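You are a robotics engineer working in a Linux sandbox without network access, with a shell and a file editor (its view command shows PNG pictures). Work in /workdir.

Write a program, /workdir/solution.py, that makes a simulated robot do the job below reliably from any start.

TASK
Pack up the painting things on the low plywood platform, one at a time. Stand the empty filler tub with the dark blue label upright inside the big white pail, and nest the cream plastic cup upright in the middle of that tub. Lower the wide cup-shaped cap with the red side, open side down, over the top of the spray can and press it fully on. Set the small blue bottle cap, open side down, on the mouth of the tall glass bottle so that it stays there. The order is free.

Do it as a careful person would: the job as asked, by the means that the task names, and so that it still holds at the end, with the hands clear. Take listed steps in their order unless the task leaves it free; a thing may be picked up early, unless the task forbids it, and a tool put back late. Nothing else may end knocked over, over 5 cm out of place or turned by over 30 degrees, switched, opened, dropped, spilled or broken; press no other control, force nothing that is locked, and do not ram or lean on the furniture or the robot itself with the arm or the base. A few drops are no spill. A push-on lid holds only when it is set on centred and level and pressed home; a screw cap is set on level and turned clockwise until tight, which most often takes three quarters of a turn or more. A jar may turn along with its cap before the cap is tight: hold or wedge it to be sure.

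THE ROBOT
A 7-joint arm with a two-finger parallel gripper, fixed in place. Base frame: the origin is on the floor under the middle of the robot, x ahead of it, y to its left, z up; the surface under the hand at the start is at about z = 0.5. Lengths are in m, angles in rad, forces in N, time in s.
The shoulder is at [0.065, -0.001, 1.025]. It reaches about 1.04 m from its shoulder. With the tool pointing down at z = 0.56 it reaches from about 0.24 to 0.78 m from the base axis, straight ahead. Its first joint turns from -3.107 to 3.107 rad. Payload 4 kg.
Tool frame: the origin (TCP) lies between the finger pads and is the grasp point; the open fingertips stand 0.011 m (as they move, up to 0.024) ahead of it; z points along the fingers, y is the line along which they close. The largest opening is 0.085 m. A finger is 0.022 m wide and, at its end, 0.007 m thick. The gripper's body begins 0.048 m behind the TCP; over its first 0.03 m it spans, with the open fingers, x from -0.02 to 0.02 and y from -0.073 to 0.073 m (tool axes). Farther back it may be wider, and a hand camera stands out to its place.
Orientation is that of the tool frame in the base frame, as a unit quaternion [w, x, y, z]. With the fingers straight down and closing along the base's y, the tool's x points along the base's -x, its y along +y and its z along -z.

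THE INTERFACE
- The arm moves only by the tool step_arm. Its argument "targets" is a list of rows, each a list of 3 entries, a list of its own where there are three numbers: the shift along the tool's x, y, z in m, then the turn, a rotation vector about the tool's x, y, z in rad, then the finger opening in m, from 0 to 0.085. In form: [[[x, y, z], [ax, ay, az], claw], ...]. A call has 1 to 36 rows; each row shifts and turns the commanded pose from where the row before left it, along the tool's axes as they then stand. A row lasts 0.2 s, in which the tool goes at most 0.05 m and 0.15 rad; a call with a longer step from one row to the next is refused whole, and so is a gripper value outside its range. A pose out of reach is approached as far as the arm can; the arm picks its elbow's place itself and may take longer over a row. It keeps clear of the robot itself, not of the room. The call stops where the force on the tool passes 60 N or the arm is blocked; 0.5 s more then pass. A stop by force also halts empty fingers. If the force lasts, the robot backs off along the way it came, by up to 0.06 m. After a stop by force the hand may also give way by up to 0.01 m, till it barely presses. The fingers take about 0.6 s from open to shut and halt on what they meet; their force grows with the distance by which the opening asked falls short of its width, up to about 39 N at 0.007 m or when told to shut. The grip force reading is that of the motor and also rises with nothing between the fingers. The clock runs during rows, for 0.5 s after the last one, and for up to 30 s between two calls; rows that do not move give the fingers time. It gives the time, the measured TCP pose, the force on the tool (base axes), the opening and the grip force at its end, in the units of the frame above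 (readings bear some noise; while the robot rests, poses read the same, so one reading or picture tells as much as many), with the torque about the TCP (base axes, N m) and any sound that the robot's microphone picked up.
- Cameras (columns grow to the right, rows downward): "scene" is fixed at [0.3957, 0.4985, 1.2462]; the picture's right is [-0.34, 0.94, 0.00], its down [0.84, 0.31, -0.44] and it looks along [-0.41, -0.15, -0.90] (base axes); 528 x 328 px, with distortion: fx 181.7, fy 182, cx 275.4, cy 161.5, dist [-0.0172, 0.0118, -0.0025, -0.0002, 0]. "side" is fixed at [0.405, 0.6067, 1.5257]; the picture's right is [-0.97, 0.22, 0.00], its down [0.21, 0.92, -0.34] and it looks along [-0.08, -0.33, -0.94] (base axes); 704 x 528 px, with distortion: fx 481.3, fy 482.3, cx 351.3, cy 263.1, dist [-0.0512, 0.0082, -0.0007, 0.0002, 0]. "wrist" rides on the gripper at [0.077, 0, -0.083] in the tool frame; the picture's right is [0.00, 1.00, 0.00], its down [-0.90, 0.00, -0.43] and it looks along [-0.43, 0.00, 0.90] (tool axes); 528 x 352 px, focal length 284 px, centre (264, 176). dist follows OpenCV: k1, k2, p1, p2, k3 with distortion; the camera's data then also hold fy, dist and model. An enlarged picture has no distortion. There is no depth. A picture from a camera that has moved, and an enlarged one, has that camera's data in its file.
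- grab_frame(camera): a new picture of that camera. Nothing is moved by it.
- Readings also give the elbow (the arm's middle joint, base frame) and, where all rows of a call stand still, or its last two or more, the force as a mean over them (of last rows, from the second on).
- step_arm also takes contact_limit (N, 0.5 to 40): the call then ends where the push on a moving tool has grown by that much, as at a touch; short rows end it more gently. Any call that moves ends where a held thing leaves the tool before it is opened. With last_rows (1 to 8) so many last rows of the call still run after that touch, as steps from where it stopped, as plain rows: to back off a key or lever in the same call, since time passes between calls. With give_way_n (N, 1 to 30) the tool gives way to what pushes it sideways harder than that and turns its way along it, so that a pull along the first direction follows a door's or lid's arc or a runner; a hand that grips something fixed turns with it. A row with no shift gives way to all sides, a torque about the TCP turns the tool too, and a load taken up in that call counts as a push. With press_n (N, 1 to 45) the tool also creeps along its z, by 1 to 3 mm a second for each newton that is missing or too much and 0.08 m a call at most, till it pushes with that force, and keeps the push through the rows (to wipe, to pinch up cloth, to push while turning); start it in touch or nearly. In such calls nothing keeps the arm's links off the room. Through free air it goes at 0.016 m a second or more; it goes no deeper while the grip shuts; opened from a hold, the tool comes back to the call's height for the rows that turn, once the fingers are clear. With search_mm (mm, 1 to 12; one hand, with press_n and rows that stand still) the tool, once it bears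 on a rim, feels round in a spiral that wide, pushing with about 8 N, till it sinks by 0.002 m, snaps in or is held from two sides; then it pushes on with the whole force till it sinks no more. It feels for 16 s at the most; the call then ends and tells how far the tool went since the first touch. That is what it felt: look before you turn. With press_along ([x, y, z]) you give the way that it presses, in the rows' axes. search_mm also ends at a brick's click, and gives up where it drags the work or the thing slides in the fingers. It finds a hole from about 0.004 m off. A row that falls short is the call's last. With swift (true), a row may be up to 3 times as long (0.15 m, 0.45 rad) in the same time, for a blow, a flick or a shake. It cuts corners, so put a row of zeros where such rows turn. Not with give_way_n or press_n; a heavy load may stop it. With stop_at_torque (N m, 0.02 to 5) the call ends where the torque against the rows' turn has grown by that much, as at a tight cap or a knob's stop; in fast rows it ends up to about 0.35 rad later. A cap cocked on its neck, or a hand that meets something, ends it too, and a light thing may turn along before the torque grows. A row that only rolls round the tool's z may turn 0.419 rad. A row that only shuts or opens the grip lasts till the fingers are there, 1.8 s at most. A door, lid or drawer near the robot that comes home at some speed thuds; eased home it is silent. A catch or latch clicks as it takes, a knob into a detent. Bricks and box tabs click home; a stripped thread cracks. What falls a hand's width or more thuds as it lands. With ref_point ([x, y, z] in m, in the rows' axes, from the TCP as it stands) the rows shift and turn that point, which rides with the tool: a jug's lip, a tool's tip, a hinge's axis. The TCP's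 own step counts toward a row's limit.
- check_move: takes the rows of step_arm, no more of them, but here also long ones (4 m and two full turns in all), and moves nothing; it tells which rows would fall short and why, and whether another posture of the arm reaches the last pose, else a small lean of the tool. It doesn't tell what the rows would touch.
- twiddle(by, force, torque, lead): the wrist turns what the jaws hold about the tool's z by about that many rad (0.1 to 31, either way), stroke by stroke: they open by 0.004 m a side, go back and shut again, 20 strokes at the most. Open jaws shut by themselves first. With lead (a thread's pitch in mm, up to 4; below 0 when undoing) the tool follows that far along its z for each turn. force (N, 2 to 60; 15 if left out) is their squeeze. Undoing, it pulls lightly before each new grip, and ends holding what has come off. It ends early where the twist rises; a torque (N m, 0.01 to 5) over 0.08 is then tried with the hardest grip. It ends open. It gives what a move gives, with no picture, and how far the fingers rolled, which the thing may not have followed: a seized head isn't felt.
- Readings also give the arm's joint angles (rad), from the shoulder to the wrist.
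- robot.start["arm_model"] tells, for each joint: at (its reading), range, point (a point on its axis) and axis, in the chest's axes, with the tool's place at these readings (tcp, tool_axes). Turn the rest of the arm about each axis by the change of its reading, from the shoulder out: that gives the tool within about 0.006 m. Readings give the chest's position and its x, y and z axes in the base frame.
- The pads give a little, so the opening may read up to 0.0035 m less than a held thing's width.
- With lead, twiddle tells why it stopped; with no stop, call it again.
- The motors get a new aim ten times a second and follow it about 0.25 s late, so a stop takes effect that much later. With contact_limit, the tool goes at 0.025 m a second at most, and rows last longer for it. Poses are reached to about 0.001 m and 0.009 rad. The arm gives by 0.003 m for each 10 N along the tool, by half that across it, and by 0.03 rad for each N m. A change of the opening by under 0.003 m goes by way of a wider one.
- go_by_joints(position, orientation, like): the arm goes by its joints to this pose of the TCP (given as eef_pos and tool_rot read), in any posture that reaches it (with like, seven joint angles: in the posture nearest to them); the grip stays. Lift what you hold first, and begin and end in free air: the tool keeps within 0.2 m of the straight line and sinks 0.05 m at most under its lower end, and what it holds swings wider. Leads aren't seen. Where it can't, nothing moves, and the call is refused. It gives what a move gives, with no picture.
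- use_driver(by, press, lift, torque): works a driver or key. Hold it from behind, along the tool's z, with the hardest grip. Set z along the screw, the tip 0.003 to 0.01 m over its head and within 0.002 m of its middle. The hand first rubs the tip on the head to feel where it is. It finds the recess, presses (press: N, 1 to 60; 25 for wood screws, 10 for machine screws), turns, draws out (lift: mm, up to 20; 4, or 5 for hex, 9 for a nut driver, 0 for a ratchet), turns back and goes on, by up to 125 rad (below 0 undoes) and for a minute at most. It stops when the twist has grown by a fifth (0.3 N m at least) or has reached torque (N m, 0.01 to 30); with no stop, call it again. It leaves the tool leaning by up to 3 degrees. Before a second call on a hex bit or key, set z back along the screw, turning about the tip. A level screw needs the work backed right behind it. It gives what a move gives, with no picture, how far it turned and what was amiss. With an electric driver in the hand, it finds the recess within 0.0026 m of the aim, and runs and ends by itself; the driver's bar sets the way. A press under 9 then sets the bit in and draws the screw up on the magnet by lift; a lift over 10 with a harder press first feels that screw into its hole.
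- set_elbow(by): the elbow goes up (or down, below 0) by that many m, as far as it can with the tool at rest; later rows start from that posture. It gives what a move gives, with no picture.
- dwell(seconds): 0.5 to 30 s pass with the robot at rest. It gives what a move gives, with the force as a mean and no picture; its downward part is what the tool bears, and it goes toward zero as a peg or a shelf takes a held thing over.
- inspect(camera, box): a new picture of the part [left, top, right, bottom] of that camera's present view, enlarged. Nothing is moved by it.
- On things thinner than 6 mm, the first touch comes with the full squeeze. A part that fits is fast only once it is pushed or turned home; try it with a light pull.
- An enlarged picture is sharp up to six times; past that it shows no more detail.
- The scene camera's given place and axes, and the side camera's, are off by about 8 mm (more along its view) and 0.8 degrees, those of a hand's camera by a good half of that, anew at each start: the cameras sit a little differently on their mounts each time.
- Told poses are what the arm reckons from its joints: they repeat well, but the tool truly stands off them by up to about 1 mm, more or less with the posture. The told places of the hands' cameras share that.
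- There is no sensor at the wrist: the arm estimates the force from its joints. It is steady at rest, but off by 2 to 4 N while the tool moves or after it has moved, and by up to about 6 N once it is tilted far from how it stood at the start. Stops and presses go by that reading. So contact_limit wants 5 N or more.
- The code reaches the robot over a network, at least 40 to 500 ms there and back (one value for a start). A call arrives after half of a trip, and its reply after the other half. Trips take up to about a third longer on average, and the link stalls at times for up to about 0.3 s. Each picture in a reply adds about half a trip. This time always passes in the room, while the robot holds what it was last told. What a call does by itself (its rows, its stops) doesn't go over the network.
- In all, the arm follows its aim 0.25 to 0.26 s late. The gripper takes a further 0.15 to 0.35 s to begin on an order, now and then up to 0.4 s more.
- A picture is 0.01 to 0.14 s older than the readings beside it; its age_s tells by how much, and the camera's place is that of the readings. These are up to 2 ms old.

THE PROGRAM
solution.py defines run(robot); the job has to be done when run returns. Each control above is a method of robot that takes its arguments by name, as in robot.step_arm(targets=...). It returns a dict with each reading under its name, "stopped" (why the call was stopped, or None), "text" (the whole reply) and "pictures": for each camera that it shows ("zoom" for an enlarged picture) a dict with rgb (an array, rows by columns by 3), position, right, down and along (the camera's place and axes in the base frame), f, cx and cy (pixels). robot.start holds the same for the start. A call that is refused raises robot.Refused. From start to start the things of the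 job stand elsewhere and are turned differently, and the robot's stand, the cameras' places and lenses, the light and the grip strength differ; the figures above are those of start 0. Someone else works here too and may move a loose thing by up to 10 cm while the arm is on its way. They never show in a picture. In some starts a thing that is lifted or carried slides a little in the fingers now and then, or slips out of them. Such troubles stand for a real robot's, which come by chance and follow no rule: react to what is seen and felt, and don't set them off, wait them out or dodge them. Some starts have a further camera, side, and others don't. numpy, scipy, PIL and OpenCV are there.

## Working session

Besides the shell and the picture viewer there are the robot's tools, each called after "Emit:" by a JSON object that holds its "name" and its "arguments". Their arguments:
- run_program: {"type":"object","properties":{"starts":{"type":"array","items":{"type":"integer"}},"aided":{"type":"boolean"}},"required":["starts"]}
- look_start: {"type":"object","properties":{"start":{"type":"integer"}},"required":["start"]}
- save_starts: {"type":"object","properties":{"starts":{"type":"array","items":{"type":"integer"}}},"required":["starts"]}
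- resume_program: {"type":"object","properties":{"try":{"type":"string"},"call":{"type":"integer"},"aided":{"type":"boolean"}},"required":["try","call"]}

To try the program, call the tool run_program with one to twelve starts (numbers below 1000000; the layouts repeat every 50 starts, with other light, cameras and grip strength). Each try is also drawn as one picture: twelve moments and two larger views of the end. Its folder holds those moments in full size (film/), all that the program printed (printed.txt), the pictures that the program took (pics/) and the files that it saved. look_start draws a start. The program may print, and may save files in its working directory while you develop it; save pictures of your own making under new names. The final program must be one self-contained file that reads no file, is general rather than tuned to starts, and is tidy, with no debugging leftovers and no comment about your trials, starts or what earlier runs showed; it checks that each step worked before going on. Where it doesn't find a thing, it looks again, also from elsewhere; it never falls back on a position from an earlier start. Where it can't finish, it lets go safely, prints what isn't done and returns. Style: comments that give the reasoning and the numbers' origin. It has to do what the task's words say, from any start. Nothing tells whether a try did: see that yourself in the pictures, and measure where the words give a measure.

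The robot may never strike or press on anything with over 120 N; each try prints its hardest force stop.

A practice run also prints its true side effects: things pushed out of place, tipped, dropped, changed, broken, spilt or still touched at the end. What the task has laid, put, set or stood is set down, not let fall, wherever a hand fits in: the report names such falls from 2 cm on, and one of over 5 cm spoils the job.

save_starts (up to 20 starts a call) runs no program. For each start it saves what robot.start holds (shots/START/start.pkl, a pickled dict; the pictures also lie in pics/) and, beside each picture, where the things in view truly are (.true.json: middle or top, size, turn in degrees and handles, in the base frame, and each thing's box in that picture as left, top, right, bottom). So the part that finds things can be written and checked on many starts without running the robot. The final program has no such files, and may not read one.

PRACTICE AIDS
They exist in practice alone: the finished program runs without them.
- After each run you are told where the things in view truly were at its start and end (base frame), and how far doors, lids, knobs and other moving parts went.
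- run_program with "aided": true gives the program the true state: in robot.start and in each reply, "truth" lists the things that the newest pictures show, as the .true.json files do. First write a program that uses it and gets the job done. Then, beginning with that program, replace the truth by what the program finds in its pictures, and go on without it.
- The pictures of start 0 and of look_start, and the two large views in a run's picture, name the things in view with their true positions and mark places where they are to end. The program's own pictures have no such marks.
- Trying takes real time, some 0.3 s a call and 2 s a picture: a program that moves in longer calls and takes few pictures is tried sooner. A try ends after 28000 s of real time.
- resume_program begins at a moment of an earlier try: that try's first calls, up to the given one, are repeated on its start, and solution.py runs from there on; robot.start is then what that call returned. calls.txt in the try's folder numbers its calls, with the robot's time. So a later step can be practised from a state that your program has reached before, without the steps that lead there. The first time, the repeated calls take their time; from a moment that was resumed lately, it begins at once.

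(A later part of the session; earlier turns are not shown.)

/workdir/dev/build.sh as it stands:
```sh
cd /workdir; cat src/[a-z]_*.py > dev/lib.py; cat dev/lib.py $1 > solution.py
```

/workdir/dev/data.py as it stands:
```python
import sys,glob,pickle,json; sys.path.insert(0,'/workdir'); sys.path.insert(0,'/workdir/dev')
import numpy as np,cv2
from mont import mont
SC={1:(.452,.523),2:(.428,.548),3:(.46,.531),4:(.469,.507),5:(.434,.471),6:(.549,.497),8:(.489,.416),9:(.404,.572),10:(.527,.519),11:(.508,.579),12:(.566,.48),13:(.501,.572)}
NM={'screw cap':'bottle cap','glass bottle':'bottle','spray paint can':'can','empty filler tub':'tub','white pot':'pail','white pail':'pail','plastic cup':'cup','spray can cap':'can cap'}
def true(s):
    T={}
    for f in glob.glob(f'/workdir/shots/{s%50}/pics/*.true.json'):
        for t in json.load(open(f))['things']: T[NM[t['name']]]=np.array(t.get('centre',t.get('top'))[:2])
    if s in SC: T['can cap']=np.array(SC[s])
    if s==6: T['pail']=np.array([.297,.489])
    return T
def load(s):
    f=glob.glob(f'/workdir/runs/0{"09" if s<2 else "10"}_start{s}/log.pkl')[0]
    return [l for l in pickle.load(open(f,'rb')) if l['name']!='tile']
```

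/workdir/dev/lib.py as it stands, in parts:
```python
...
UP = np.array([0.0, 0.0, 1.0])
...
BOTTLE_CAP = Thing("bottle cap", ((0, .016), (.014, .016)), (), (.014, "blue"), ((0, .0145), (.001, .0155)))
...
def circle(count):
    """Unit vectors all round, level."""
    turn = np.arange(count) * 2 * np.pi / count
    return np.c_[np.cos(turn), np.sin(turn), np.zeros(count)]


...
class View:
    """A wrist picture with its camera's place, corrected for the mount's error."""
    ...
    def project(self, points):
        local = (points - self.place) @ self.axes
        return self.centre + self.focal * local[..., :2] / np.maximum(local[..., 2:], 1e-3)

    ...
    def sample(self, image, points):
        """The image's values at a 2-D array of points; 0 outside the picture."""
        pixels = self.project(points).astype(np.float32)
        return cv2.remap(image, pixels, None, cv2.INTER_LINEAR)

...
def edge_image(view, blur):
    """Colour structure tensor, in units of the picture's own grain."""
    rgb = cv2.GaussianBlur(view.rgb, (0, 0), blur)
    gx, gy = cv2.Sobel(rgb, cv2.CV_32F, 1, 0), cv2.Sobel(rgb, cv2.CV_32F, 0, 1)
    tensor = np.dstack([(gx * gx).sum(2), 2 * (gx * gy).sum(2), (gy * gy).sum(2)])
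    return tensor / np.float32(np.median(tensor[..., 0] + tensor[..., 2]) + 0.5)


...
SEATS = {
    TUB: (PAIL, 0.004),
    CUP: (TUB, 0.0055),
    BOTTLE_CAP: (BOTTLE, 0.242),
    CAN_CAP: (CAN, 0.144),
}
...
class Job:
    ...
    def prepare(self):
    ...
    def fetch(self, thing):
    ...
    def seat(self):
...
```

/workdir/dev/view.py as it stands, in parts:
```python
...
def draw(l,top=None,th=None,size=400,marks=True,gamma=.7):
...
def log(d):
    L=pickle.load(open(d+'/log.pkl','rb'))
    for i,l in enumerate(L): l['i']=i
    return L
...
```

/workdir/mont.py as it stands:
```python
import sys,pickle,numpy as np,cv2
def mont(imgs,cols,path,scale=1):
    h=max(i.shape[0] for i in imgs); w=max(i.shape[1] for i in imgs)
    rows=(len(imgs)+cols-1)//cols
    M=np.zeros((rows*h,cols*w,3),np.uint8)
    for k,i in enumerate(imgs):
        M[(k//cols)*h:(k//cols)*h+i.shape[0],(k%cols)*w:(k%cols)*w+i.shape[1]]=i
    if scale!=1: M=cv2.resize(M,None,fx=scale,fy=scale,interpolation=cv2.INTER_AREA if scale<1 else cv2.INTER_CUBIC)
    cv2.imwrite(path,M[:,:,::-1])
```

```bash
cd /workdir; cat dev/wrap.py dev/view.py dev/polar.py dev/e10.py
```

```text
# ---- development logging
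import pickle, traceback, time as _time
_LOG=[]; _JOB=[]
_NM={'pail':'white p','tub':'tub','cup':'plastic cup','spray can':'spray paint can',"spray can's cap":'spray can cap','glass bottle':'glass bottle','bottle cap':'screw cap'}
_mt=measure_top
def measure_top(view,thing,middle,reach,*a,**k):
    t=_mt(view,thing,middle,reach,*a,**k); J=_JOB[0]; arm=J.arm
    tr=[x for x in (arm.robot.truth or []) if _NM[thing.name] in x['name']]
    tr=tr[0] if tr else None
    _LOG.append(dict(pic={k:v for k,v in view.picture.items()},mount=arm.mount,name=thing.name,args=(middle,reach)+a,kw=k,top=(t.middle,t.axis,t.share),truth=tr,place=arm.place,axes=arm.axes,level=J.level,held=J.held and J.held.name))
    e=''
    if tr and 'centre' in tr: e='true err %s tilt %s'%(((t.middle-t.axis*thing.height/2-tr['centre'])*1e3).round(1),tr.get('tilt'))
    elif tr: e='true err %s'%((t.middle-tr['top'])[:2]*1e3).round(1)
    print('  #%d %s%s d%s tilt %.1f sh %.2f'%(len(_LOG)-1,thing.name,'*' if a else '',((t.middle-middle)*1e3).round(1),np.degrees(t.tilt),t.share),e)
    return t
class _Spy:
    def __init__(s,r): s.r=r; s.start=r.start; s.truth=None; s.Refused=r.Refused; s.n=0
    def __getattr__(s,n):
        def f(**k):
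            d=getattr(s.r,n)(**k); s.n+=1
            if d.get('truth'): s.truth=d['truth']
            h=[l for l in d.get('text','').splitlines() if 'heard' in l]
            if d.get('stopped') or h: print('  call',s.n,n,'stopped:',d.get('stopped'),h,d.get('eef_pos'),d.get('wrist_force'),d.get('width'))
            return d
        return f
def _trace(name):
    f=getattr(Job,name)
    def g(s,*a,**k):
        print('>',name,*[getattr(x,'name',np.round(x,3) if isinstance(x,(float,np.ndarray)) else x) for x in a],'call',s.arm.robot.n)
        return f(s,*a,**k)
    setattr(Job,name,g)
for _n in ('pick','set_aside','seat','let_go','sweep'): _trace(_n)
def run(robot):
    J=Job(_Spy(robot)); _JOB.append(J)
    try: J.run()
    except Exception: print(traceback.format_exc()[-600:])
    print('mount',(J.arm.mount[:3]*1e3).round(1),np.degrees(J.arm.mount[3:]).round(2),'level',round(J.level,4))
    pickle.dump(_LOG,open('log.pkl','wb'))
from data import *
from lib import *
TH={t.name:t for t in THINGS}
def last(s=None):
    return sorted(glob.glob('runs/*_start%s'%('*' if s is None else s)))[-1]
def draw(l,top=None,th=None,size=400,marks=True,gamma=.7):
    v=View(l['pic'],l['mount']); th=th or TH[l['name']]; mid,ax,sh=top or l['top']
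    R=Rotation.from_rotvec(np.cross(UP,ax))
    allp=np.concatenate([v.project(mid+R.apply(r*circle(36)-d*UP)) for d,r in th.rings])
    c=(allp.max(0)+allp.min(0))/2; h=max(np.ptp(allp,axis=0).max()*.62,10); k=size/2/h
    im=cv2.warpAffine(v.rgb,np.array([[k,0,size/2-k*c[0]],[0,k,size/2-k*c[1]]]),(size,size),flags=cv2.INTER_CUBIC)
    im=(255*(im.clip(0,255)/255)**gamma).astype(np.uint8)
    if marks:
        for p in (allp-c)*k+size/2: cv2.circle(im,tuple(int(round(x)) for x in p),1,(0,255,0),-1)
    cv2.putText(im,'%s %.2f'%(l.get('i',''),sh),(4,14),0,.5,(255,0,0),1)
    return im
def log(d):
    L=pickle.load(open(d+'/log.pkl','rb'))
    for i,l in enumerate(L): l['i']=i
    return L
if __name__=='__main__':
    d=glob.glob('runs/'+sys.argv[1]+'*')[0]; L=log(d)
    idx=[int(x) for x in sys.argv[2:]] or range(len(L))
    mont([draw(L[i]) for i in idx],4,'v/a.png')
from view import *
def unwrap(l,mid=None,r0=None,r1=None,W=540,H=240,gamma=.8):
    v=View(l['pic'],l['mount']); th=TH[l['name']]
    if mid is None: mid=l['top'][0]
    R=th.rings[-1][1] if th is not CAN else .006
    r0=R-.008 if r0 is None else r0; r1=R+.006 if r1 is None else r1
    rr=np.linspace(r1,r0,H); P=mid+rr[:,None,None]*circle(W)[None]
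    im=v.sample(v.rgb,P); im=(255*(im.clip(0,255)/255)**gamma).astype(np.uint8)
    for r in np.arange(np.ceil(r0*1e3),r1*1e3):
        y=int(round((r1-r/1e3)/(r1-r0)*(H-1))); im[y,::12]=(0,255,0); cv2.putText(im,'%d'%r,(0,y+3),0,.3,(255,0,0))
    cv2.putText(im,'%s %s'%(l['i'],l['name']),(30,14),0,.5,(255,0,0),1)
    return im
if __name__=='__main__':
    d=glob.glob('runs/'+sys.argv[1]+'*')[0]; L=log(d); ims=[]
    for i in map(int,sys.argv[2:]):
        l=L[i]; t=l['truth']; th=TH[l['name']]; mid=None
        if t and 'centre' in t: mid=np.r_[t['centre'][:2],l['top'][0][2]-.0003]
        elif t: mid=np.r_[t['top'][:2],.7]
        ims.append(unwrap(l,mid))
    mont(ims,3,'v/a.png')
import pickle
def run(robot):
    J=Job(robot); J.prepare(); a=J.arm; out=[]
    for _ in range(3):
        try: J.fetch(BOTTLE_CAP); break
        except Setback as e: print(e); J.recover()
    lean=a.lean; yaw=J.seating(BOTTLE_CAP,lean)[1]
    rng=np.random.default_rng(1); R=tool_axes(yaw,0)
    pts=[np.r_[x,y,0]*1e-3 for x in (-1.2,-.6,0,.6,1.2) for y in (-1.2,-.6,0,.6,1.2) if x*x+y*y<2.5]*2; rng.shuffle(pts)
    for k,d in enumerate(pts):
        if k%7==0:
            J.sight(BOTTLE,yaw,lean); J.hover(J.top_of(BOTTLE)-a.axes@J.hold.middle,yaw,lean); J.measure_held(); J.line_up(.004)
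            T={t['name']:t for t in robot.grab_frame(camera='wrist')['truth']}
            print('bottle',(J.top_of(BOTTLE)*1e3).round(1),'hold',(J.hold.middle*1e3).round(1))
        aim=J.top_of(BOTTLE)+R@d+(.014+.0012)*UP
        J.carry_top_to(aim); J.carry_top_to(aim); pre=J.held_top()
        a.go(a.place-.0035*UP,step=.001); end=J.held_top(); sank=end[2]<J.top_of(BOTTLE)[2]+.014-.0015
        out.append((*((pre-J.top_of(BOTTLE))@R*1e3),*((end-J.top_of(BOTTLE))@R*1e3),a.reply['wrist_force'][2],sank))
        a.go(a.place+.004*UP,step=.001)
    pickle.dump((out,yaw,T['glass bottle']['yaw'],T['screw cap']['yaw']),open('log.pkl','wb'))
```

```bash
cd /workdir; cat dev/data.py; cat > dev/e11.py <<'E'

_S=dict(SEATS)
def _run(s):
    s.prepare()
    s.fetch(BOTTLE_CAP); s.seat()
Job.run=_run
E
cat dev/wrap.py dev/e11.py > dev/x.py; sh dev/build.sh dev/x.py; ls runs | tail -5
```

```text
import sys,glob,pickle,json; sys.path.insert(0,'/workdir'); sys.path.insert(0,'/workdir/dev')
import numpy as np,cv2
from mont import mont
SC={1:(.452,.523),2:(.428,.548),3:(.46,.531),4:(.469,.507),5:(.434,.471),6:(.549,.497),8:(.489,.416),9:(.404,.572),10:(.527,.519),11:(.508,.579),12:(.566,.48),13:(.501,.572)}
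NM={'screw cap':'bottle cap','glass bottle':'bottle','spray paint can':'can','empty filler tub':'tub','white pot':'pail','white pail':'pail','plastic cup':'cup','spray can cap':'can cap'}
def true(s):
    T={}
    for f in glob.glob(f'/workdir/shots/{s%50}/pics/*.true.json'):
        for t in json.load(open(f))['things']: T[NM[t['name']]]=np.array(t.get('centre',t.get('top'))[:2])
    if s in SC: T['can cap']=np.array(SC[s])
    if s==6: T['pail']=np.array([.297,.489])
    return T
def load(s):
    f=glob.glob(f'/workdir/runs/0{"09" if s<2 else "10"}_start{s}/log.pkl')[0]
    return [l for l in pickle.load(open(f,'rb')) if l['name']!='tile']
020_start5
021_start1
021_start11
021_start5
021_start8
```

Emit:
{"name": "run_program", "arguments": {"starts": [1,8,11,3,14,20], "aided": true}}

```text
start 1: the program ran to its end; ended at 105 s after 54 calls; force stops 0; side effects: pet/cap tipped; picture: runs/022_start1/film.png
truly, at the start (base frame, m): screw cap middle [0.579, 0.24, 0.507], turned -45.0 degrees; glass bottle middle [0.597, 0.458, 0.627], turned -179.0 degrees; spray paint can middle [0.414, 0.27, 0.586], turned -30.0 degrees; empty filler tub middle [0.681, 0.049, 0.567], turned -44.0 degrees; white pot top [0.281, 0.536, 0.504], turned 133.0 degrees; plastic cup middle [0.682, 0.335, 0.542], turned -113.0 degrees
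truly, at the end (base frame, m): screw cap middle [0.606, 0.351, 0.507], turned -24.0 degrees; glass bottle middle [0.597, 0.458, 0.627], turned -179.0 degrees; spray paint can middle [0.414, 0.27, 0.586], turned -30.0 degrees; empty filler tub middle [0.681, 0.049, 0.567], turned -44.0 degrees; white pot top [0.281, 0.536, 0.504], turned 133.0 degrees; plastic cup middle [0.682, 0.335, 0.542], turned -113.0 degrees; spray can cap middle [0.452, 0.523, 0.525], turned -45.0 degrees; white pail middle [0.281, 0.536, 0.6], turned 133.0 degrees
> sweep call 1
> pick bottle cap 0.238 0.0 0.0 call 20
  #0 bottle cap d[-1.1 -0.7  0. ] tilt 0.0 sh 1.00 true err [-0.3  0.4  0. ] tilt 0
  #1 bottle cap d[ 0.2 -0.   0. ] tilt 0.0 sh 1.00 true err [-0.1  0.4  0. ] tilt 0
  #2 bottle cap* d[-5.3 -1.1 -5.2] tilt 0.5 sh 0.96 true err [-5.3 -0.9 -5.2] tilt 0
  #3 bottle cap* d[5.1 1.3 4.6] tilt 0.1 sh 0.99 true err [-0.5  0.4 -0.4] tilt 0
> seat call 33
  #4 glass bottle d[-1.3  1.9  0. ] tilt 0.0 sh 1.00 true err [-0.8  0.7  0. ] tilt 0
  #5 glass bottle d[-0.   0.2  0. ] tilt 0.0 sh 1.00 true err [-0.8  0.9  0. ] tilt 0
  #6 bottle cap* d[-0.1 -0.1  0. ] tilt 0.2 sh 0.98 true err [-0.9  0.  -0.6] tilt 0
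  #7 bottle cap* d[-2.4 -2.  -2. ] tilt 2.4 sh 0.83 true err [-3.  -1.8 -2.1] tilt 0
  #8 bottle cap* d[0.5 0.6 0.7] tilt 2.9 sh 0.81 true err [-1.9 -0.7 -1.6] tilt 0
  #9 bottle cap* d[-0.3  0.1 -0.3] tilt 3.0 sh 0.81 true err [-2.2 -0.9 -1.4] tilt 0
  #10 bottle cap* d[ 0.2 -0.  -0.5] tilt 2.9 sh 0.83 true err [-2.3 -0.9 -1.7] tilt 0
  call 49 step_arm stopped: stopped in row 8: the force on the tool changed by as much as was asked; the commanded pose now lies on the row's line, as far along as the tool got [] [0.5992, 0.461, 0.78] [-1.5, -0.1, 0.9] 0.0324
seat bottle cap True [0.2 0.3 9.3] [-1.5, -0.1, 0.9]
  #11 bottle cap* d[ 0.1 -0.3  0.3] tilt 2.9 sh 0.82 true err [-2.1 -1.1 -2.5] tilt 0
    measured [ 0.3 -0.   9.5]
> let_go [0.596 0.459 0.742] call 50
  call 51 step_arm stopped: None ['heard: thud'] [0.5993, 0.4611, 0.78] [-1.3, 0.0, 0.5] 0.0464
  #12 bottle cap d[-1.5 -0.1  0. ] tilt 0.0 sh 0.60 true err [-11.3 107.8 242. ] tilt 180
mount [-4.8 -1.8 -2. ] [ 0.16  0.67 -0.17] level 0.5

start 8: the program ran to its end; ended at 126 s after 58 calls; force stops 0; side effects: pet/cap tipped; pet/cap was dropped, not set down; picture: runs/022_start8/film.png
truly, at the start (base frame, m): screw cap middle [0.617, 0.133, 0.507], turned -45.0 degrees; glass bottle middle [0.601, 0.245, 0.627], turned -71.0 degrees; spray paint can middle [0.465, 0.103, 0.586], turned -136.0 degrees; empty filler tub middle [0.801, -0.021, 0.567], turned -110.0 degrees; white pot top [0.226, 0.425, 0.504], turned 56.0 degrees; plastic cup middle [0.669, -0.044, 0.542], turned -53.0 degrees; white pail middle [0.226, 0.425, 0.6], turned 56.0 degrees
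truly, at the end (base frame, m): screw cap middle [0.961, 0.362, 0.517], turned 138.0 degrees; glass bottle middle [0.601, 0.245, 0.627], turned -71.0 degrees; spray paint can middle [0.465, 0.103, 0.586], turned -136.0 degrees; empty filler tub middle [0.801, -0.021, 0.567], turned -110.0 degrees; white pot top [0.226, 0.425, 0.504], turned 56.0 degrees; plastic cup middle [0.669, -0.044, 0.542], turned -53.0 degrees; spray can cap middle [0.489, 0.416, 0.525], turned -45.0 degrees; white pail middle [0.226, 0.425, 0.6], turned 56.0 degrees
> sweep call 1
  #0 glass bottle d[-2.2  1.1  0. ] tilt 0.0 sh 0.98 true err [-0.5 -1.   1.1] tilt 0
  #1 glass bottle d[0.  0.3 0. ] tilt 0.0 sh 1.00 true err [-0.5 -0.8  1.1] tilt 0
> pick bottle cap -0.762 0.0 0.0 call 24
  #2 bottle cap d[ 2.9 -0.6  0. ] tilt 0.0 sh 0.94 true err [-0.7 -0.3  1.1] tilt 0
  #3 bottle cap d[ 0.3 -0.5  0. ] tilt 0.0 sh 0.93 true err [-0.4 -0.9  1.1] tilt 0
  #4 bottle cap* d[-0.6  0.2 -2. ] tilt 0.2 sh 0.99 true err [-0.9 -0.5 -0.9] tilt 0
  #5 bottle cap* d[-0.2  0.   0. ] tilt 0.2 sh 1.00 true err [ 0.  -0.4 -1. ] tilt 0
> seat call 37
  #6 glass bottle d[ 0.1 -0.1  0. ] tilt 0.0 sh 1.00 true err [-0.4 -0.9  1.1] tilt 0
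  #7 glass bottle d[ 0.2 -0.1  0. ] tilt 0.0 sh 0.98 true err [-0.2 -1.   1.1] tilt 0
  #8 bottle cap* d[-4.9 -2.6 -5.2] tilt 0.3 sh 0.98 true err [-5.1 -2.7 -5.8] tilt 0
  #9 bottle cap* d[-0.   0.7  0.3] tilt 0.4 sh 0.91 true err [-5.8 -2.8 -5.4] tilt 0
  #10 bottle cap* d[4.7 1.7 5.2] tilt 0.3 sh 0.98 true err [ 0.1 -1.  -0.1] tilt 0
  #11 bottle cap* d[-4.8 -2.1 -5.6] tilt 0.5 sh 0.93 true err [-5.8 -2.7 -6.2] tilt 0
  #12 bottle cap* d[0.2 0.1 0.4] tilt 0.5 sh 0.93 true err [-4.9 -2.3 -6.4] tilt 0
  call 53 step_arm stopped: stopped in row 10: the force on the tool changed by as much as was asked; the commanded pose now lies on the row's line, as far along as the tool got [] [0.6065, 0.2464, 0.7807] [-0.6, 1.2, 0.0] 0.0324
seat bottle cap True [ 0.2 -0.4  5. ] [-0.6, 1.2, 0.0]
  #13 bottle cap* d[4.9 1.8 5. ] tilt 0.1 sh 0.99 true err [-0.1 -0.6 -0.9] tilt 0
    measured [ 5.1  1.4 10. ]
> let_go [0.601 0.244 0.743] call 54
  call 55 step_arm stopped: None ['heard: thud'] [0.6067, 0.2466, 0.7807] [-0.2, 1.7, -0.1] 0.0465
  #14 bottle cap d[ 0.8 -2.6  0. ] tilt 0.0 sh 0.59 true err [-359.4 -120.6  233.1] tilt 100
mount [ 4.5 -0.7 -7.5] [-0.15 -0.23 -0.4 ] level 0.5011

start 11: the program ran to its end; ended at 95 s after 50 calls; force stops 0; side effects: none; picture: runs/022_start11/film.png
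truly, at the start (base frame, m): screw cap middle [0.636, 0.297, 0.507], turned -45.0 degrees; glass bottle middle [0.548, 0.393, 0.627], turned -27.0 degrees; spray paint can middle [0.471, 0.258, 0.586], turned 174.0 degrees; empty filler tub middle [0.656, 0.061, 0.567], turned 102.0 degrees; white pot top [0.322, 0.383, 0.504], turned -67.0 degrees; plastic cup middle [0.705, 0.257, 0.542], turned -35.0 degrees; white pail middle [0.322, 0.383, 0.6], turned -67.0 degrees
truly, at the end (base frame, m): screw cap middle [0.55, 0.394, 0.757], turned 0.0 degrees; glass bottle middle [0.548, 0.393, 0.627], turned -27.0 degrees; spray paint can middle [0.471, 0.258, 0.586], turned 174.0 degrees; empty filler tub middle [0.656, 0.061, 0.567], turned 102.0 degrees; white pot top [0.322, 0.383, 0.504], turned -67.0 degrees; plastic cup middle [0.662, 0.198, 0.542], turned -34.0 degrees; white pail middle [0.322, 0.383, 0.6], turned -67.0 degrees; spray can cap middle [0.508, 0.579, 0.525], turned -45.0 degrees
> sweep call 1
> pick bottle cap -0.122 0.05 0.0 call 20
  #0 bottle cap d[1.9 2.5 0. ] tilt 0.0 sh 0.98 true err [-0.9 -0.   0.9] tilt 0
  #1 bottle cap d[ 0.3 -0.4  0. ] tilt 0.0 sh 0.90 true err [-0.6 -0.4  0.9] tilt 0
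  #2 bottle cap* d[-5.3  1.  -7.3] tilt 1.2 sh 0.97 true err [-5.9  0.8 -6.5] tilt 0
  #3 bottle cap* d[-0.2  0.2 -0.5] tilt 0.9 sh 0.99 true err [-6.1  1.3 -7.2] tilt 0
> seat call 33
  #4 glass bottle d[-0.9 -0.7  0. ] tilt 0.0 sh 1.00 true err [-0.6 -0.2  0.9] tilt 0
  #5 glass bottle d[-0.1 -0.2  0. ] tilt 0.0 sh 1.00 true err [-0.7 -0.5  0.9] tilt 0
  #6 bottle cap* d[4.  3.2 6. ] tilt 0.1 sh 0.98 true err [-0.9 -0.1 -1.2] tilt 0
  #7 bottle cap* d[ 0.  -0.1  0.3] tilt 0.3 sh 0.98 true err [-1.2 -0.2 -1. ] tilt 0
  #8 bottle cap* d[ 0.  -0.1 -0.1] tilt 0.3 sh 0.99 true err [-0.7 -0.5 -1.2] tilt 0
  call 45 step_arm stopped: stopped in row 7: the force on the tool changed by as much as was asked; the commanded pose now lies on the row's line, as far along as the tool got [] [0.548, 0.3926, 0.7821] [-1.6, 1.1, 0.2] 0.032
seat bottle cap True [ 0.3  0.3 10.1] [-1.6, 1.1, 0.2]
  #9 bottle cap* d[-0.1 -0.1 -0.3] tilt 0.0 sh 0.99 true err [-1.5 -0.2 -1.3] tilt 0
    measured [0.2 0.3 9.8]
> let_go [0.547 0.393 0.743] call 46
  #10 bottle cap d[3.6 2.8 0. ] tilt 0.0 sh 0.60 true err [ 0.9  1.4 -7.1] tilt 17
mount [  1.    2.8 -11.3] [ 0.11 -0.06  0.18] level 0.5009

start 3: the program ran to its end; ended at 90 s after 39 calls; force stops 0; side effects: none; picture: runs/022_start3/film.png
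truly, at the start (base frame, m): screw cap middle [0.588, 0.248, 0.507], turned -45.0 degrees; glass bottle middle [0.547, 0.433, 0.627], turned 30.0 degrees; spray paint can middle [0.498, 0.211, 0.586], turned -125.0 degrees; empty filler tub middle [0.662, 0.095, 0.567], turned -169.0 degrees; white pot top [0.248, 0.509, 0.504], turned -88.0 degrees; plastic cup middle [0.712, 0.281, 0.542], turned 148.0 degrees
truly, at the end (base frame, m): screw cap middle [0.567, 0.28, 0.507], turned -25.0 degrees; glass bottle middle [0.547, 0.433, 0.627], turned 30.0 degrees; spray paint can middle [0.498, 0.211, 0.586], turned -125.0 degrees; empty filler tub middle [0.662, 0.095, 0.567], turned -169.0 degrees; white pot top [0.248, 0.509, 0.504], turned -88.0 degrees; plastic cup middle [0.712, 0.281, 0.542], turned 148.0 degrees; spray can cap middle [0.46, 0.531, 0.525], turned -45.0 degrees; white pail middle [0.248, 0.509, 0.6], turned -88.0 degrees
> sweep call 1
  #0 spray can d[ 0.1 -0.7  0. ] tilt 0.0 sh 0.88 true err [-0.5 -1.3  0.1] tilt 0
  #1 spray can d[0.2 0.1 0. ] tilt 0.0 sh 0.92 true err [-0.3 -1.3  0.1] tilt 0
> pick bottle cap -0.362 0.0 0.0 call 24
  #2 bottle cap d[-2.   1.6  0. ] tilt 0.0 sh 0.97 true err [-0.6 -0.7  0.1] tilt 0
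  #3 bottle cap d[-0.2  0.3  0. ] tilt 0.0 sh 1.00 true err [-0.8 -0.5  0.1] tilt 0
  #4 bottle cap* d[-0.5 -0.7 -0.6] tilt 0.3 sh 0.99 true err [-0.  -0.6 -0.4] tilt 0
  #5 bottle cap* d[-4.8  1.7 -5.3] tilt 0.2 sh 0.94 true err [-5.5  0.7 -5.3] tilt 0
> seat call 37
  call 39 step_arm stopped: stopped in row 8: the held thing left the tool; the commanded pose is now the measured one ['heard: thud'] [0.5276, 0.3431, 0.8873] [-0.3, 0.9, 1.5] 0.0
t
    self.hover(top - offset, yaw, lean, above=0.11 if thing is BOTTLE else 0)
    ~~~~~~~~~~^^^^^^^^^^^^^^^^^^^^^^^^^^^^^^^^^^^^^^^^^^^^^^^^^^^^^^^^^^^^^^^
  File "solution.py", line 735, in hover
    self.arm.move(np.r_[place[:2], self.travel_height(self.held) + above], yaw, lean)
    ~~~~~~~~~~~~~^^^^^^^^^^^^^^^^^^^^^^^^^^^^^^^^^^^^^^^^^^^^^^^^^^^^^^^^^^^^^^^^^^^^
  File "solution.py", line 492, in move
    raise Setback(f"a move was cut short ({stopped})")
<run_path>.Setback: a move was cut short (stopped in row 8: the held thing left the tool; the commanded pose is now the measured one)

mount [ 2.3  0.2 -0.5] [-0.06  0.    0.07] level 0.5001

start 14: the program ran to its end; ended at 110 s after 58 calls; force stops 0; side effects: none; picture: runs/022_start14/film.png
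truly, at the start (base frame, m): screw cap middle [0.512, 0.379, 0.507], turned -45.0 degrees; glass bottle middle [0.469, 0.596, 0.627], turned -3.0 degrees; spray paint can middle [0.435, 0.349, 0.586], turned -119.0 degrees; empty filler tub middle [0.645, 0.141, 0.567], turned 159.0 degrees; white pot top [0.277, 0.52, 0.504], turned 168.0 degrees; plastic cup middle [0.722, 0.289, 0.542], turned -125.0 degrees
truly, at the end (base frame, m): screw cap middle [0.469, 0.596, 0.751], turned 121.0 degrees; glass bottle middle [0.469, 0.596, 0.627], turned -3.0 degrees; spray paint can middle [0.435, 0.349, 0.586], turned -119.0 degrees; empty filler tub middle [0.645, 0.141, 0.567], turned 159.0 degrees; white pot top [0.277, 0.52, 0.504], turned 168.0 degrees; plastic cup middle [0.722, 0.289, 0.542], turned -125.0 degrees; white pail middle [0.277, 0.52, 0.6], turned 168.0 degrees; spray can cap middle [0.385, 0.662, 0.525], turned -45.0 degrees
> sweep call 1
  #0 spray can d[ 0.4 -0.2  0. ] tilt 0.0 sh 0.78 true err [-0.5  0.1  0.3] tilt 0
  #1 spray can d[ 0.1 -0.   0. ] tilt 0.0 sh 0.87 true err [-0.4  0.1  0.3] tilt 0
> pick bottle cap -1.898 0.3 0.0 call 24
  #2 bottle cap d[-0.7  2.1  0. ] tilt 0.0 sh 1.00 true err [-0.8  0.7  0.3] tilt 0
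  #3 bottle cap d[0.3 0.  0. ] tilt 0.0 sh 1.00 true err [-0.4  0.7  0.3] tilt 0
  #4 bottle cap* d[-0.3  0.2 -0.9] tilt 0.4 sh 1.00 true err [-0.5  0.9 -0.6] tilt 0
  #5 bottle cap* d[ 0.3 -0.   0.4] tilt 0.3 sh 1.00 true err [-0.6  1.   0. ] tilt 0
> seat call 37
  #6 glass bottle d[-1.3 -0.2  0. ] tilt 0.0 sh 1.00 true err [-0.8  0.7  0.3] tilt 0
  #7 glass bottle d[-0.2 -0.1  0. ] tilt 0.0 sh 1.00 true err [-1.1  0.6  0.3] tilt 0
  #8 bottle cap* d[-0.5  0.5  1.5] tilt 3.4 sh 0.90 true err [-0.8  1.3  1.6] tilt 0
  #9 bottle cap* d[-0.1  0.  -0.4] tilt 3.2 sh 0.92 true err [-1.5  1.1  1. ] tilt 0
  #10 bottle cap* d[0.  0.  0.1] tilt 3.3 sh 0.92 true err [-1.5  1.2  1.2] tilt 0
  #11 bottle cap* d[ 0.3  0.1 -0.2] tilt 3.1 sh 0.92 true err [-0.8  0.1  1.1] tilt 0
  #12 bottle cap* d[1.  1.8 5.1] tilt 2.5 sh 0.98 true err [0.5 2.9 6.2] tilt 0
  call 53 step_arm stopped: stopped in row 7: the force on the tool changed by as much as was asked; the commanded pose now lies on the row's line, as far along as the tool got [] [0.4648, 0.5917, 0.7827] [-0.6, 0.3, -0.2] 0.0323
seat bottle cap True [ 0.7  2.  17.5] [-0.6, 0.3, -0.2]
  #13 bottle cap* d[-1.4 -2.3 -6.6] tilt 0.5 sh 1.00 true err [-0.8  0.3  0.3] tilt 0
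    measured [-0.7 -0.3 10.9]
> let_go [0.468 0.597 0.742] call 54
  #14 bottle cap d[ 0. -0.  0.] tilt 0.0 sh 1.00 true err [-1.1  0.5 -1.7] tilt 1
mount [0.7 3.8 6.1] [-0.09  0.33  0.47] level 0.5003

start 20: the program ran to its end; ended at 118 s after 58 calls; force stops 0; side effects: none; picture: runs/022_start20/film.png
truly, at the start (base frame, m): screw cap middle [0.477, 0.343, 0.507], turned -45.0 degrees; glass bottle middle [0.521, 0.482, 0.627], turned -32.0 degrees; spray paint can middle [0.542, 0.297, 0.586], turned -56.0 degrees; empty filler tub middle [0.357, 0.432, 0.567], turned -62.0 degrees; white pot top [0.186, 0.503, 0.504], turned 9.0 degrees; plastic cup middle [0.687, 0.161, 0.542], turned -1.0 degrees
truly, at the end (base frame, m): screw cap middle [0.521, 0.482, 0.751], turned 88.0 degrees; glass bottle middle [0.521, 0.482, 0.627], turned -32.0 degrees; spray paint can middle [0.542, 0.297, 0.586], turned -56.0 degrees; empty filler tub middle [0.357, 0.432, 0.567], turned -62.0 degrees; white pot top [0.186, 0.503, 0.504], turned 9.0 degrees; plastic cup middle [0.687, 0.161, 0.542], turned -1.0 degrees; spray can cap middle [0.35, 0.626, 0.525], turned -45.0 degrees; white pail middle [0.186, 0.503, 0.6], turned 9.0 degrees
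> sweep call 1
  #0 spray can d[0.9 1.4 0. ] tilt 0.0 sh 0.70 true err [-0.9 -0.1  1. ] tilt 0
  #1 spray can d[-0.3 -0.1  0. ] tilt 0.0 sh 0.83 true err [-1.1 -0.2  1. ] tilt 0
> pick bottle cap -1.502 0.25 0.0 call 24
  #2 bottle cap d[-0.2 -2.3  0. ] tilt 0.0 sh 0.98 true err [-0.6 -0.3  1. ] tilt 0
  #3 bottle cap d[-0.4  0.3  0. ] tilt 0.0 sh 0.96 true err [-0.9 -0.   1. ] tilt 0
  #4 bottle cap* d[-0.6  0.2 -1.2] tilt 0.3 sh 0.98 true err [-1.3  0.2 -0.2] tilt 0
  #5 bottle cap* d[-0.2  0.2  0.2] tilt 0.5 sh 0.99 true err [-1.4 -0.  -0.5] tilt 0
> seat call 37
  #6 glass bottle d[-2.  -1.6  0. ] tilt 0.0 sh 1.00 true err [-0.5 -0.7  1. ] tilt 0
  #7 glass bottle d[-0.2  0.1  0. ] tilt 0.0 sh 1.00 true err [-0.7 -0.6  1. ] tilt 0
  #8 bottle cap* d[-0.7 -0.1 -0.4] tilt 0.2 sh 0.99 true err [-1.  -1.1  0.3] tilt 0
  #9 bottle cap* d[0.1 0.2 0.4] tilt 0.2 sh 1.00 true err [-0.3 -0.6  0.4] tilt 0
  #10 bottle cap* d[-0.1 -0.1 -0.2] tilt 0.2 sh 0.99 true err [-1.1 -0.9  0.1] tilt 0
  #11 bottle cap* d[0.2 0.2 0. ] tilt 0.2 sh 0.99 true err [-0.3 -0.7  0.3] tilt 0
  #12 bottle cap* d[-0.   0.1  0.3] tilt 0.2 sh 1.00 true err [-0.2 -0.6  0.5] tilt 0
  call 53 step_arm stopped: stopped in row 12: the force on the tool changed by as much as was asked; the commanded pose now lies on the row's line, as far along as the tool got [] [0.5179, 0.4788, 0.7731] [-0.1, 0.5, 0.0] 0.0316
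seat bottle cap True [0.7 0.5 0.9] [-0.1, 0.5, 0.0]
  #13 bottle cap* d[-0.2 -0.2 -0.2] tilt 0.1 sh 1.00 true err [-0.1 -0.3 -0.3] tilt 0
    measured [0.5 0.2 0.7]
> let_go [0.52  0.481 0.743] call 54
  #14 bottle cap d[ 0.2 -0.1  0. ] tilt 0.0 sh 1.00 true err [-0.5 -0.7 -1. ] tilt 0
mount [-4.5 -1.   7.7] [-0.1 -0.   0.3] level 0.501
```

```bash
cd /workdir; cat > dev/t14.py <<'E'
from view import *
sel=[('022_start1',[2,3,7,10]),('022_start8',[8,10]),('022_start11',[2,8]),('022_start14',[8,12,13]),('022_start20',[12])]
ims=[]
for d,idx in sel:
    L=log('runs/'+d)
    for i in idx: ims.append(draw(L[i],size=380))
mont(ims,4,'v/a.png')
E
cd dev; cd ..; python3 dev/t14.py
```

```text
(no output)
```

View /workdir/v/a.png

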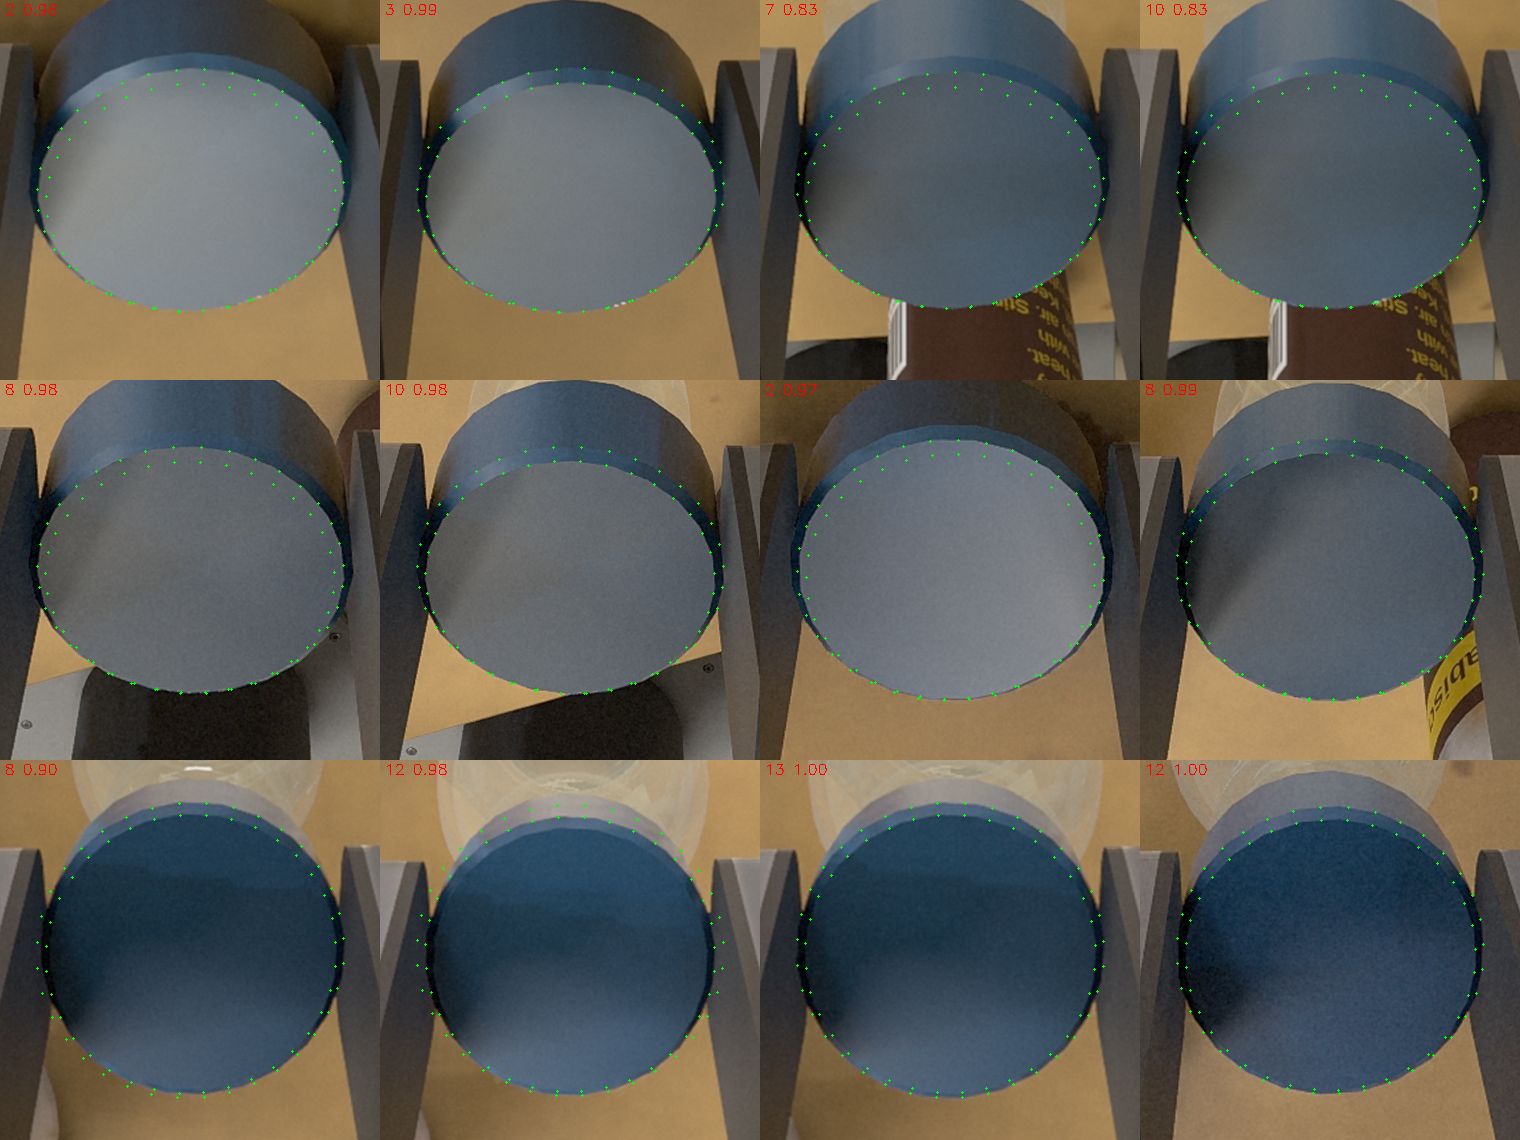

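```bash
cd /workdir; cat > dev/t15.py <<'E'
from view import *
# radii and depths of the cap's three edges, from pictures where the fit is right
sel=[('022_start1',[3,6]),('022_start8',[4,5,10,13]),('022_start11',[6,7,8]),('022_start14',[4,5,13]),('022_start20',[4,5,8,12])]
for d,idx in sel:
  L=log('runs/'+d)
  for i in idx:
    l=L[i]; v=View(l['pic'],l['mount']); mid,ax,_=l['top']; E=edge_image(v,1.2)
    C=circle(180); tow=(v.place-mid)*[1,1,0]; tow/=np.linalg.norm(tow); near=C@tow
    def edges(x,dep,r,m,w):
        R=Rotation.from_rotvec([x[3],x[4],0]); g=np.linspace(-w,w,61)
        P=x[:3]+R.apply(((r+g[:,None,None])*C[m]-dep*UP).reshape(-1,3)).reshape(len(g),-1,3)
        px=v.project(P); n=px[-1]-px[0]
        ring=v.project(x[:3]+R.apply(r*C-dep*UP)); t=(np.roll(ring,1,0)-np.roll(ring,-1,0))[m]; n=np.c_[t[:,1],-t[:,0]]; n/=np.linalg.norm(n,axis=1,keepdims=True)
        a=(v.sample(E,P)*np.c_[n[:,0]**2,n[:,0]*n[:,1],n[:,1]**2]).sum(-1); k=a.argmax(0); s=np.arange(len(k))
        ok=(k>0)&(k<60)&(a[k,s]>6)
        return px[k,s],n,ok
    x=np.r_[mid,0,0,.0155,.001,.014]
    ms=[near>-2,near>.2,near>.4]
    for w in (.0005,.0004):
        def rg(x): return [(0,.0145),(x[6],x[5]),(x[7],x[5])]
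        es=[edges(x,*r,m,w*(1+1.5*(k==2))) for k,(r,m) in enumerate(zip(rg(x),ms))]
        def f(x):
            R=Rotation.from_rotvec([x[3],x[4],0]); o=[]
            for (dep,r),m,(px,n,ok) in zip(rg(x),ms,es):
                o.append((((v.project(x[:3]+R.apply(r*C[m]-dep*UP))-px)*n).sum(1))[ok])
            return np.r_[np.concatenate(o),x[3:5]*300]
        s=least_squares(f,x,loss='cauchy',x_scale=1e-3); x=s.x
    print(d,i,((x[:3]-mid)*1e3).round(1),np.degrees(x[3:5]).round(1),(x[5:]*1e3).round(2),'hold',((x[:3]-l['place'])@l['axes']*1e3).round(1),[e[2].sum() for e in es],np.median(abs(s.fun)).round(2))
E
python3 dev/t15.py
```

```text
022_start1 3 [0.1 0.  0.2] [ 0. -0.] [15.44  1.15 14.01] hold [-0.6 -0.2 12.4] [np.int64(173), np.int64(74), np.int64(66)] 0.28
022_start1 6 [0.1 0.1 0.3] [0.  0.1] [15.47  1.11 14.07] hold [-0.7 -0.3 12.3] [np.int64(176), np.int64(66), np.int64(67)] 0.32
022_start8 4 [ 0.1 -0.1  0.2] [-0.  -0.1] [15.53  0.95 13.51] hold [-0.6  0.2 13.5] [np.int64(166), np.int64(71), np.int64(66)] 0.29
022_start8 5 [ 0.  -0.   0.1] [-0.  0.] [15.47  1.11 14.07] hold [-0.8  0.4 13.6] [np.int64(166), np.int64(64), np.int64(66)] 0.28
022_start8 10 [0.  0.  0.1] [ 0.  -0.1] [15.52  0.97 14.06] hold [-1.1  0.4 13.3] [np.int64(169), np.int64(60), np.int64(66)] 0.36
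022_start8 13 [0.1 0.  0.2] [-0.1  0.2] [15.51  1.03 13.98] hold [-0.9  0.6 13.4] [np.int64(170), np.int64(63), np.int64(66)] 0.33
022_start11 6 [0.  0.  0.1] [-0.2  0.3] [15.57  0.9  14.25] hold [-0.8 -0.5 15.1] [np.int64(164), np.int64(75), np.int64(67)] 0.32
022_start11 7 [0.1 0.1 0.3] [-0.1  0.1] [15.5   1.03 14.24] hold [-0.7 -0.5 14.7] [np.int64(162), np.int64(65), np.int64(67)] 0.29
022_start11 8 [-0.   0.   0.1] [-0.1  0.2] [15.54  0.93 14.24] hold [-0.9 -0.4 15. ] [np.int64(164), np.int64(68), np.int64(67)] 0.3
022_start14 4 [-0.1 -0.1  0.5] [-0.1 -0. ] [15.41  1.27 14.27] hold [ 1.   0.3 16. ] [np.int64(115), np.int64(78), np.int64(55)] 0.25
022_start14 5 [-0.  -0.1  1. ] [ 1.4 -0.7] [15.45  1.31 16.92] hold [ 1.2  0.  15.2] [np.int64(165), np.int64(78), np.int64(62)] 0.34
022_start14 13 [0.1 0.1 1. ] [-0.9  0.9] [15.47  1.44 17.5 ] hold [ 0.6 -0.5 15.3] [np.int64(159), np.int64(78), np.int64(62)] 0.34
022_start20 4 [ 0.  -0.1  0.5] [0.7 0.4] [15.47  1.26 14.43] hold [ 0.9  0.6 15.8] [np.int64(141), np.int64(77), np.int64(63)] 0.33
022_start20 5 [ 0.  -0.1  0.6] [1.  0.4] [15.5   1.05 14.88] hold [ 0.7  0.7 15.5] [np.int64(140), np.int64(78), np.int64(67)] 0.31
022_start20 8 [0.2 0.3 1.2] [-0.2  0.1] [15.43  1.45 14.83] hold [ 0.5  0.3 15.3] [np.int64(156), np.int64(79), np.int64(67)] 0.34
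022_start20 12 [0.1 0.2 0.9] [-0.4  0.2] [15.47  1.28 14.81] hold [ 0.9  0.1 15.1] [np.int64(165), np.int64(79), np.int64(67)] 0.35
```

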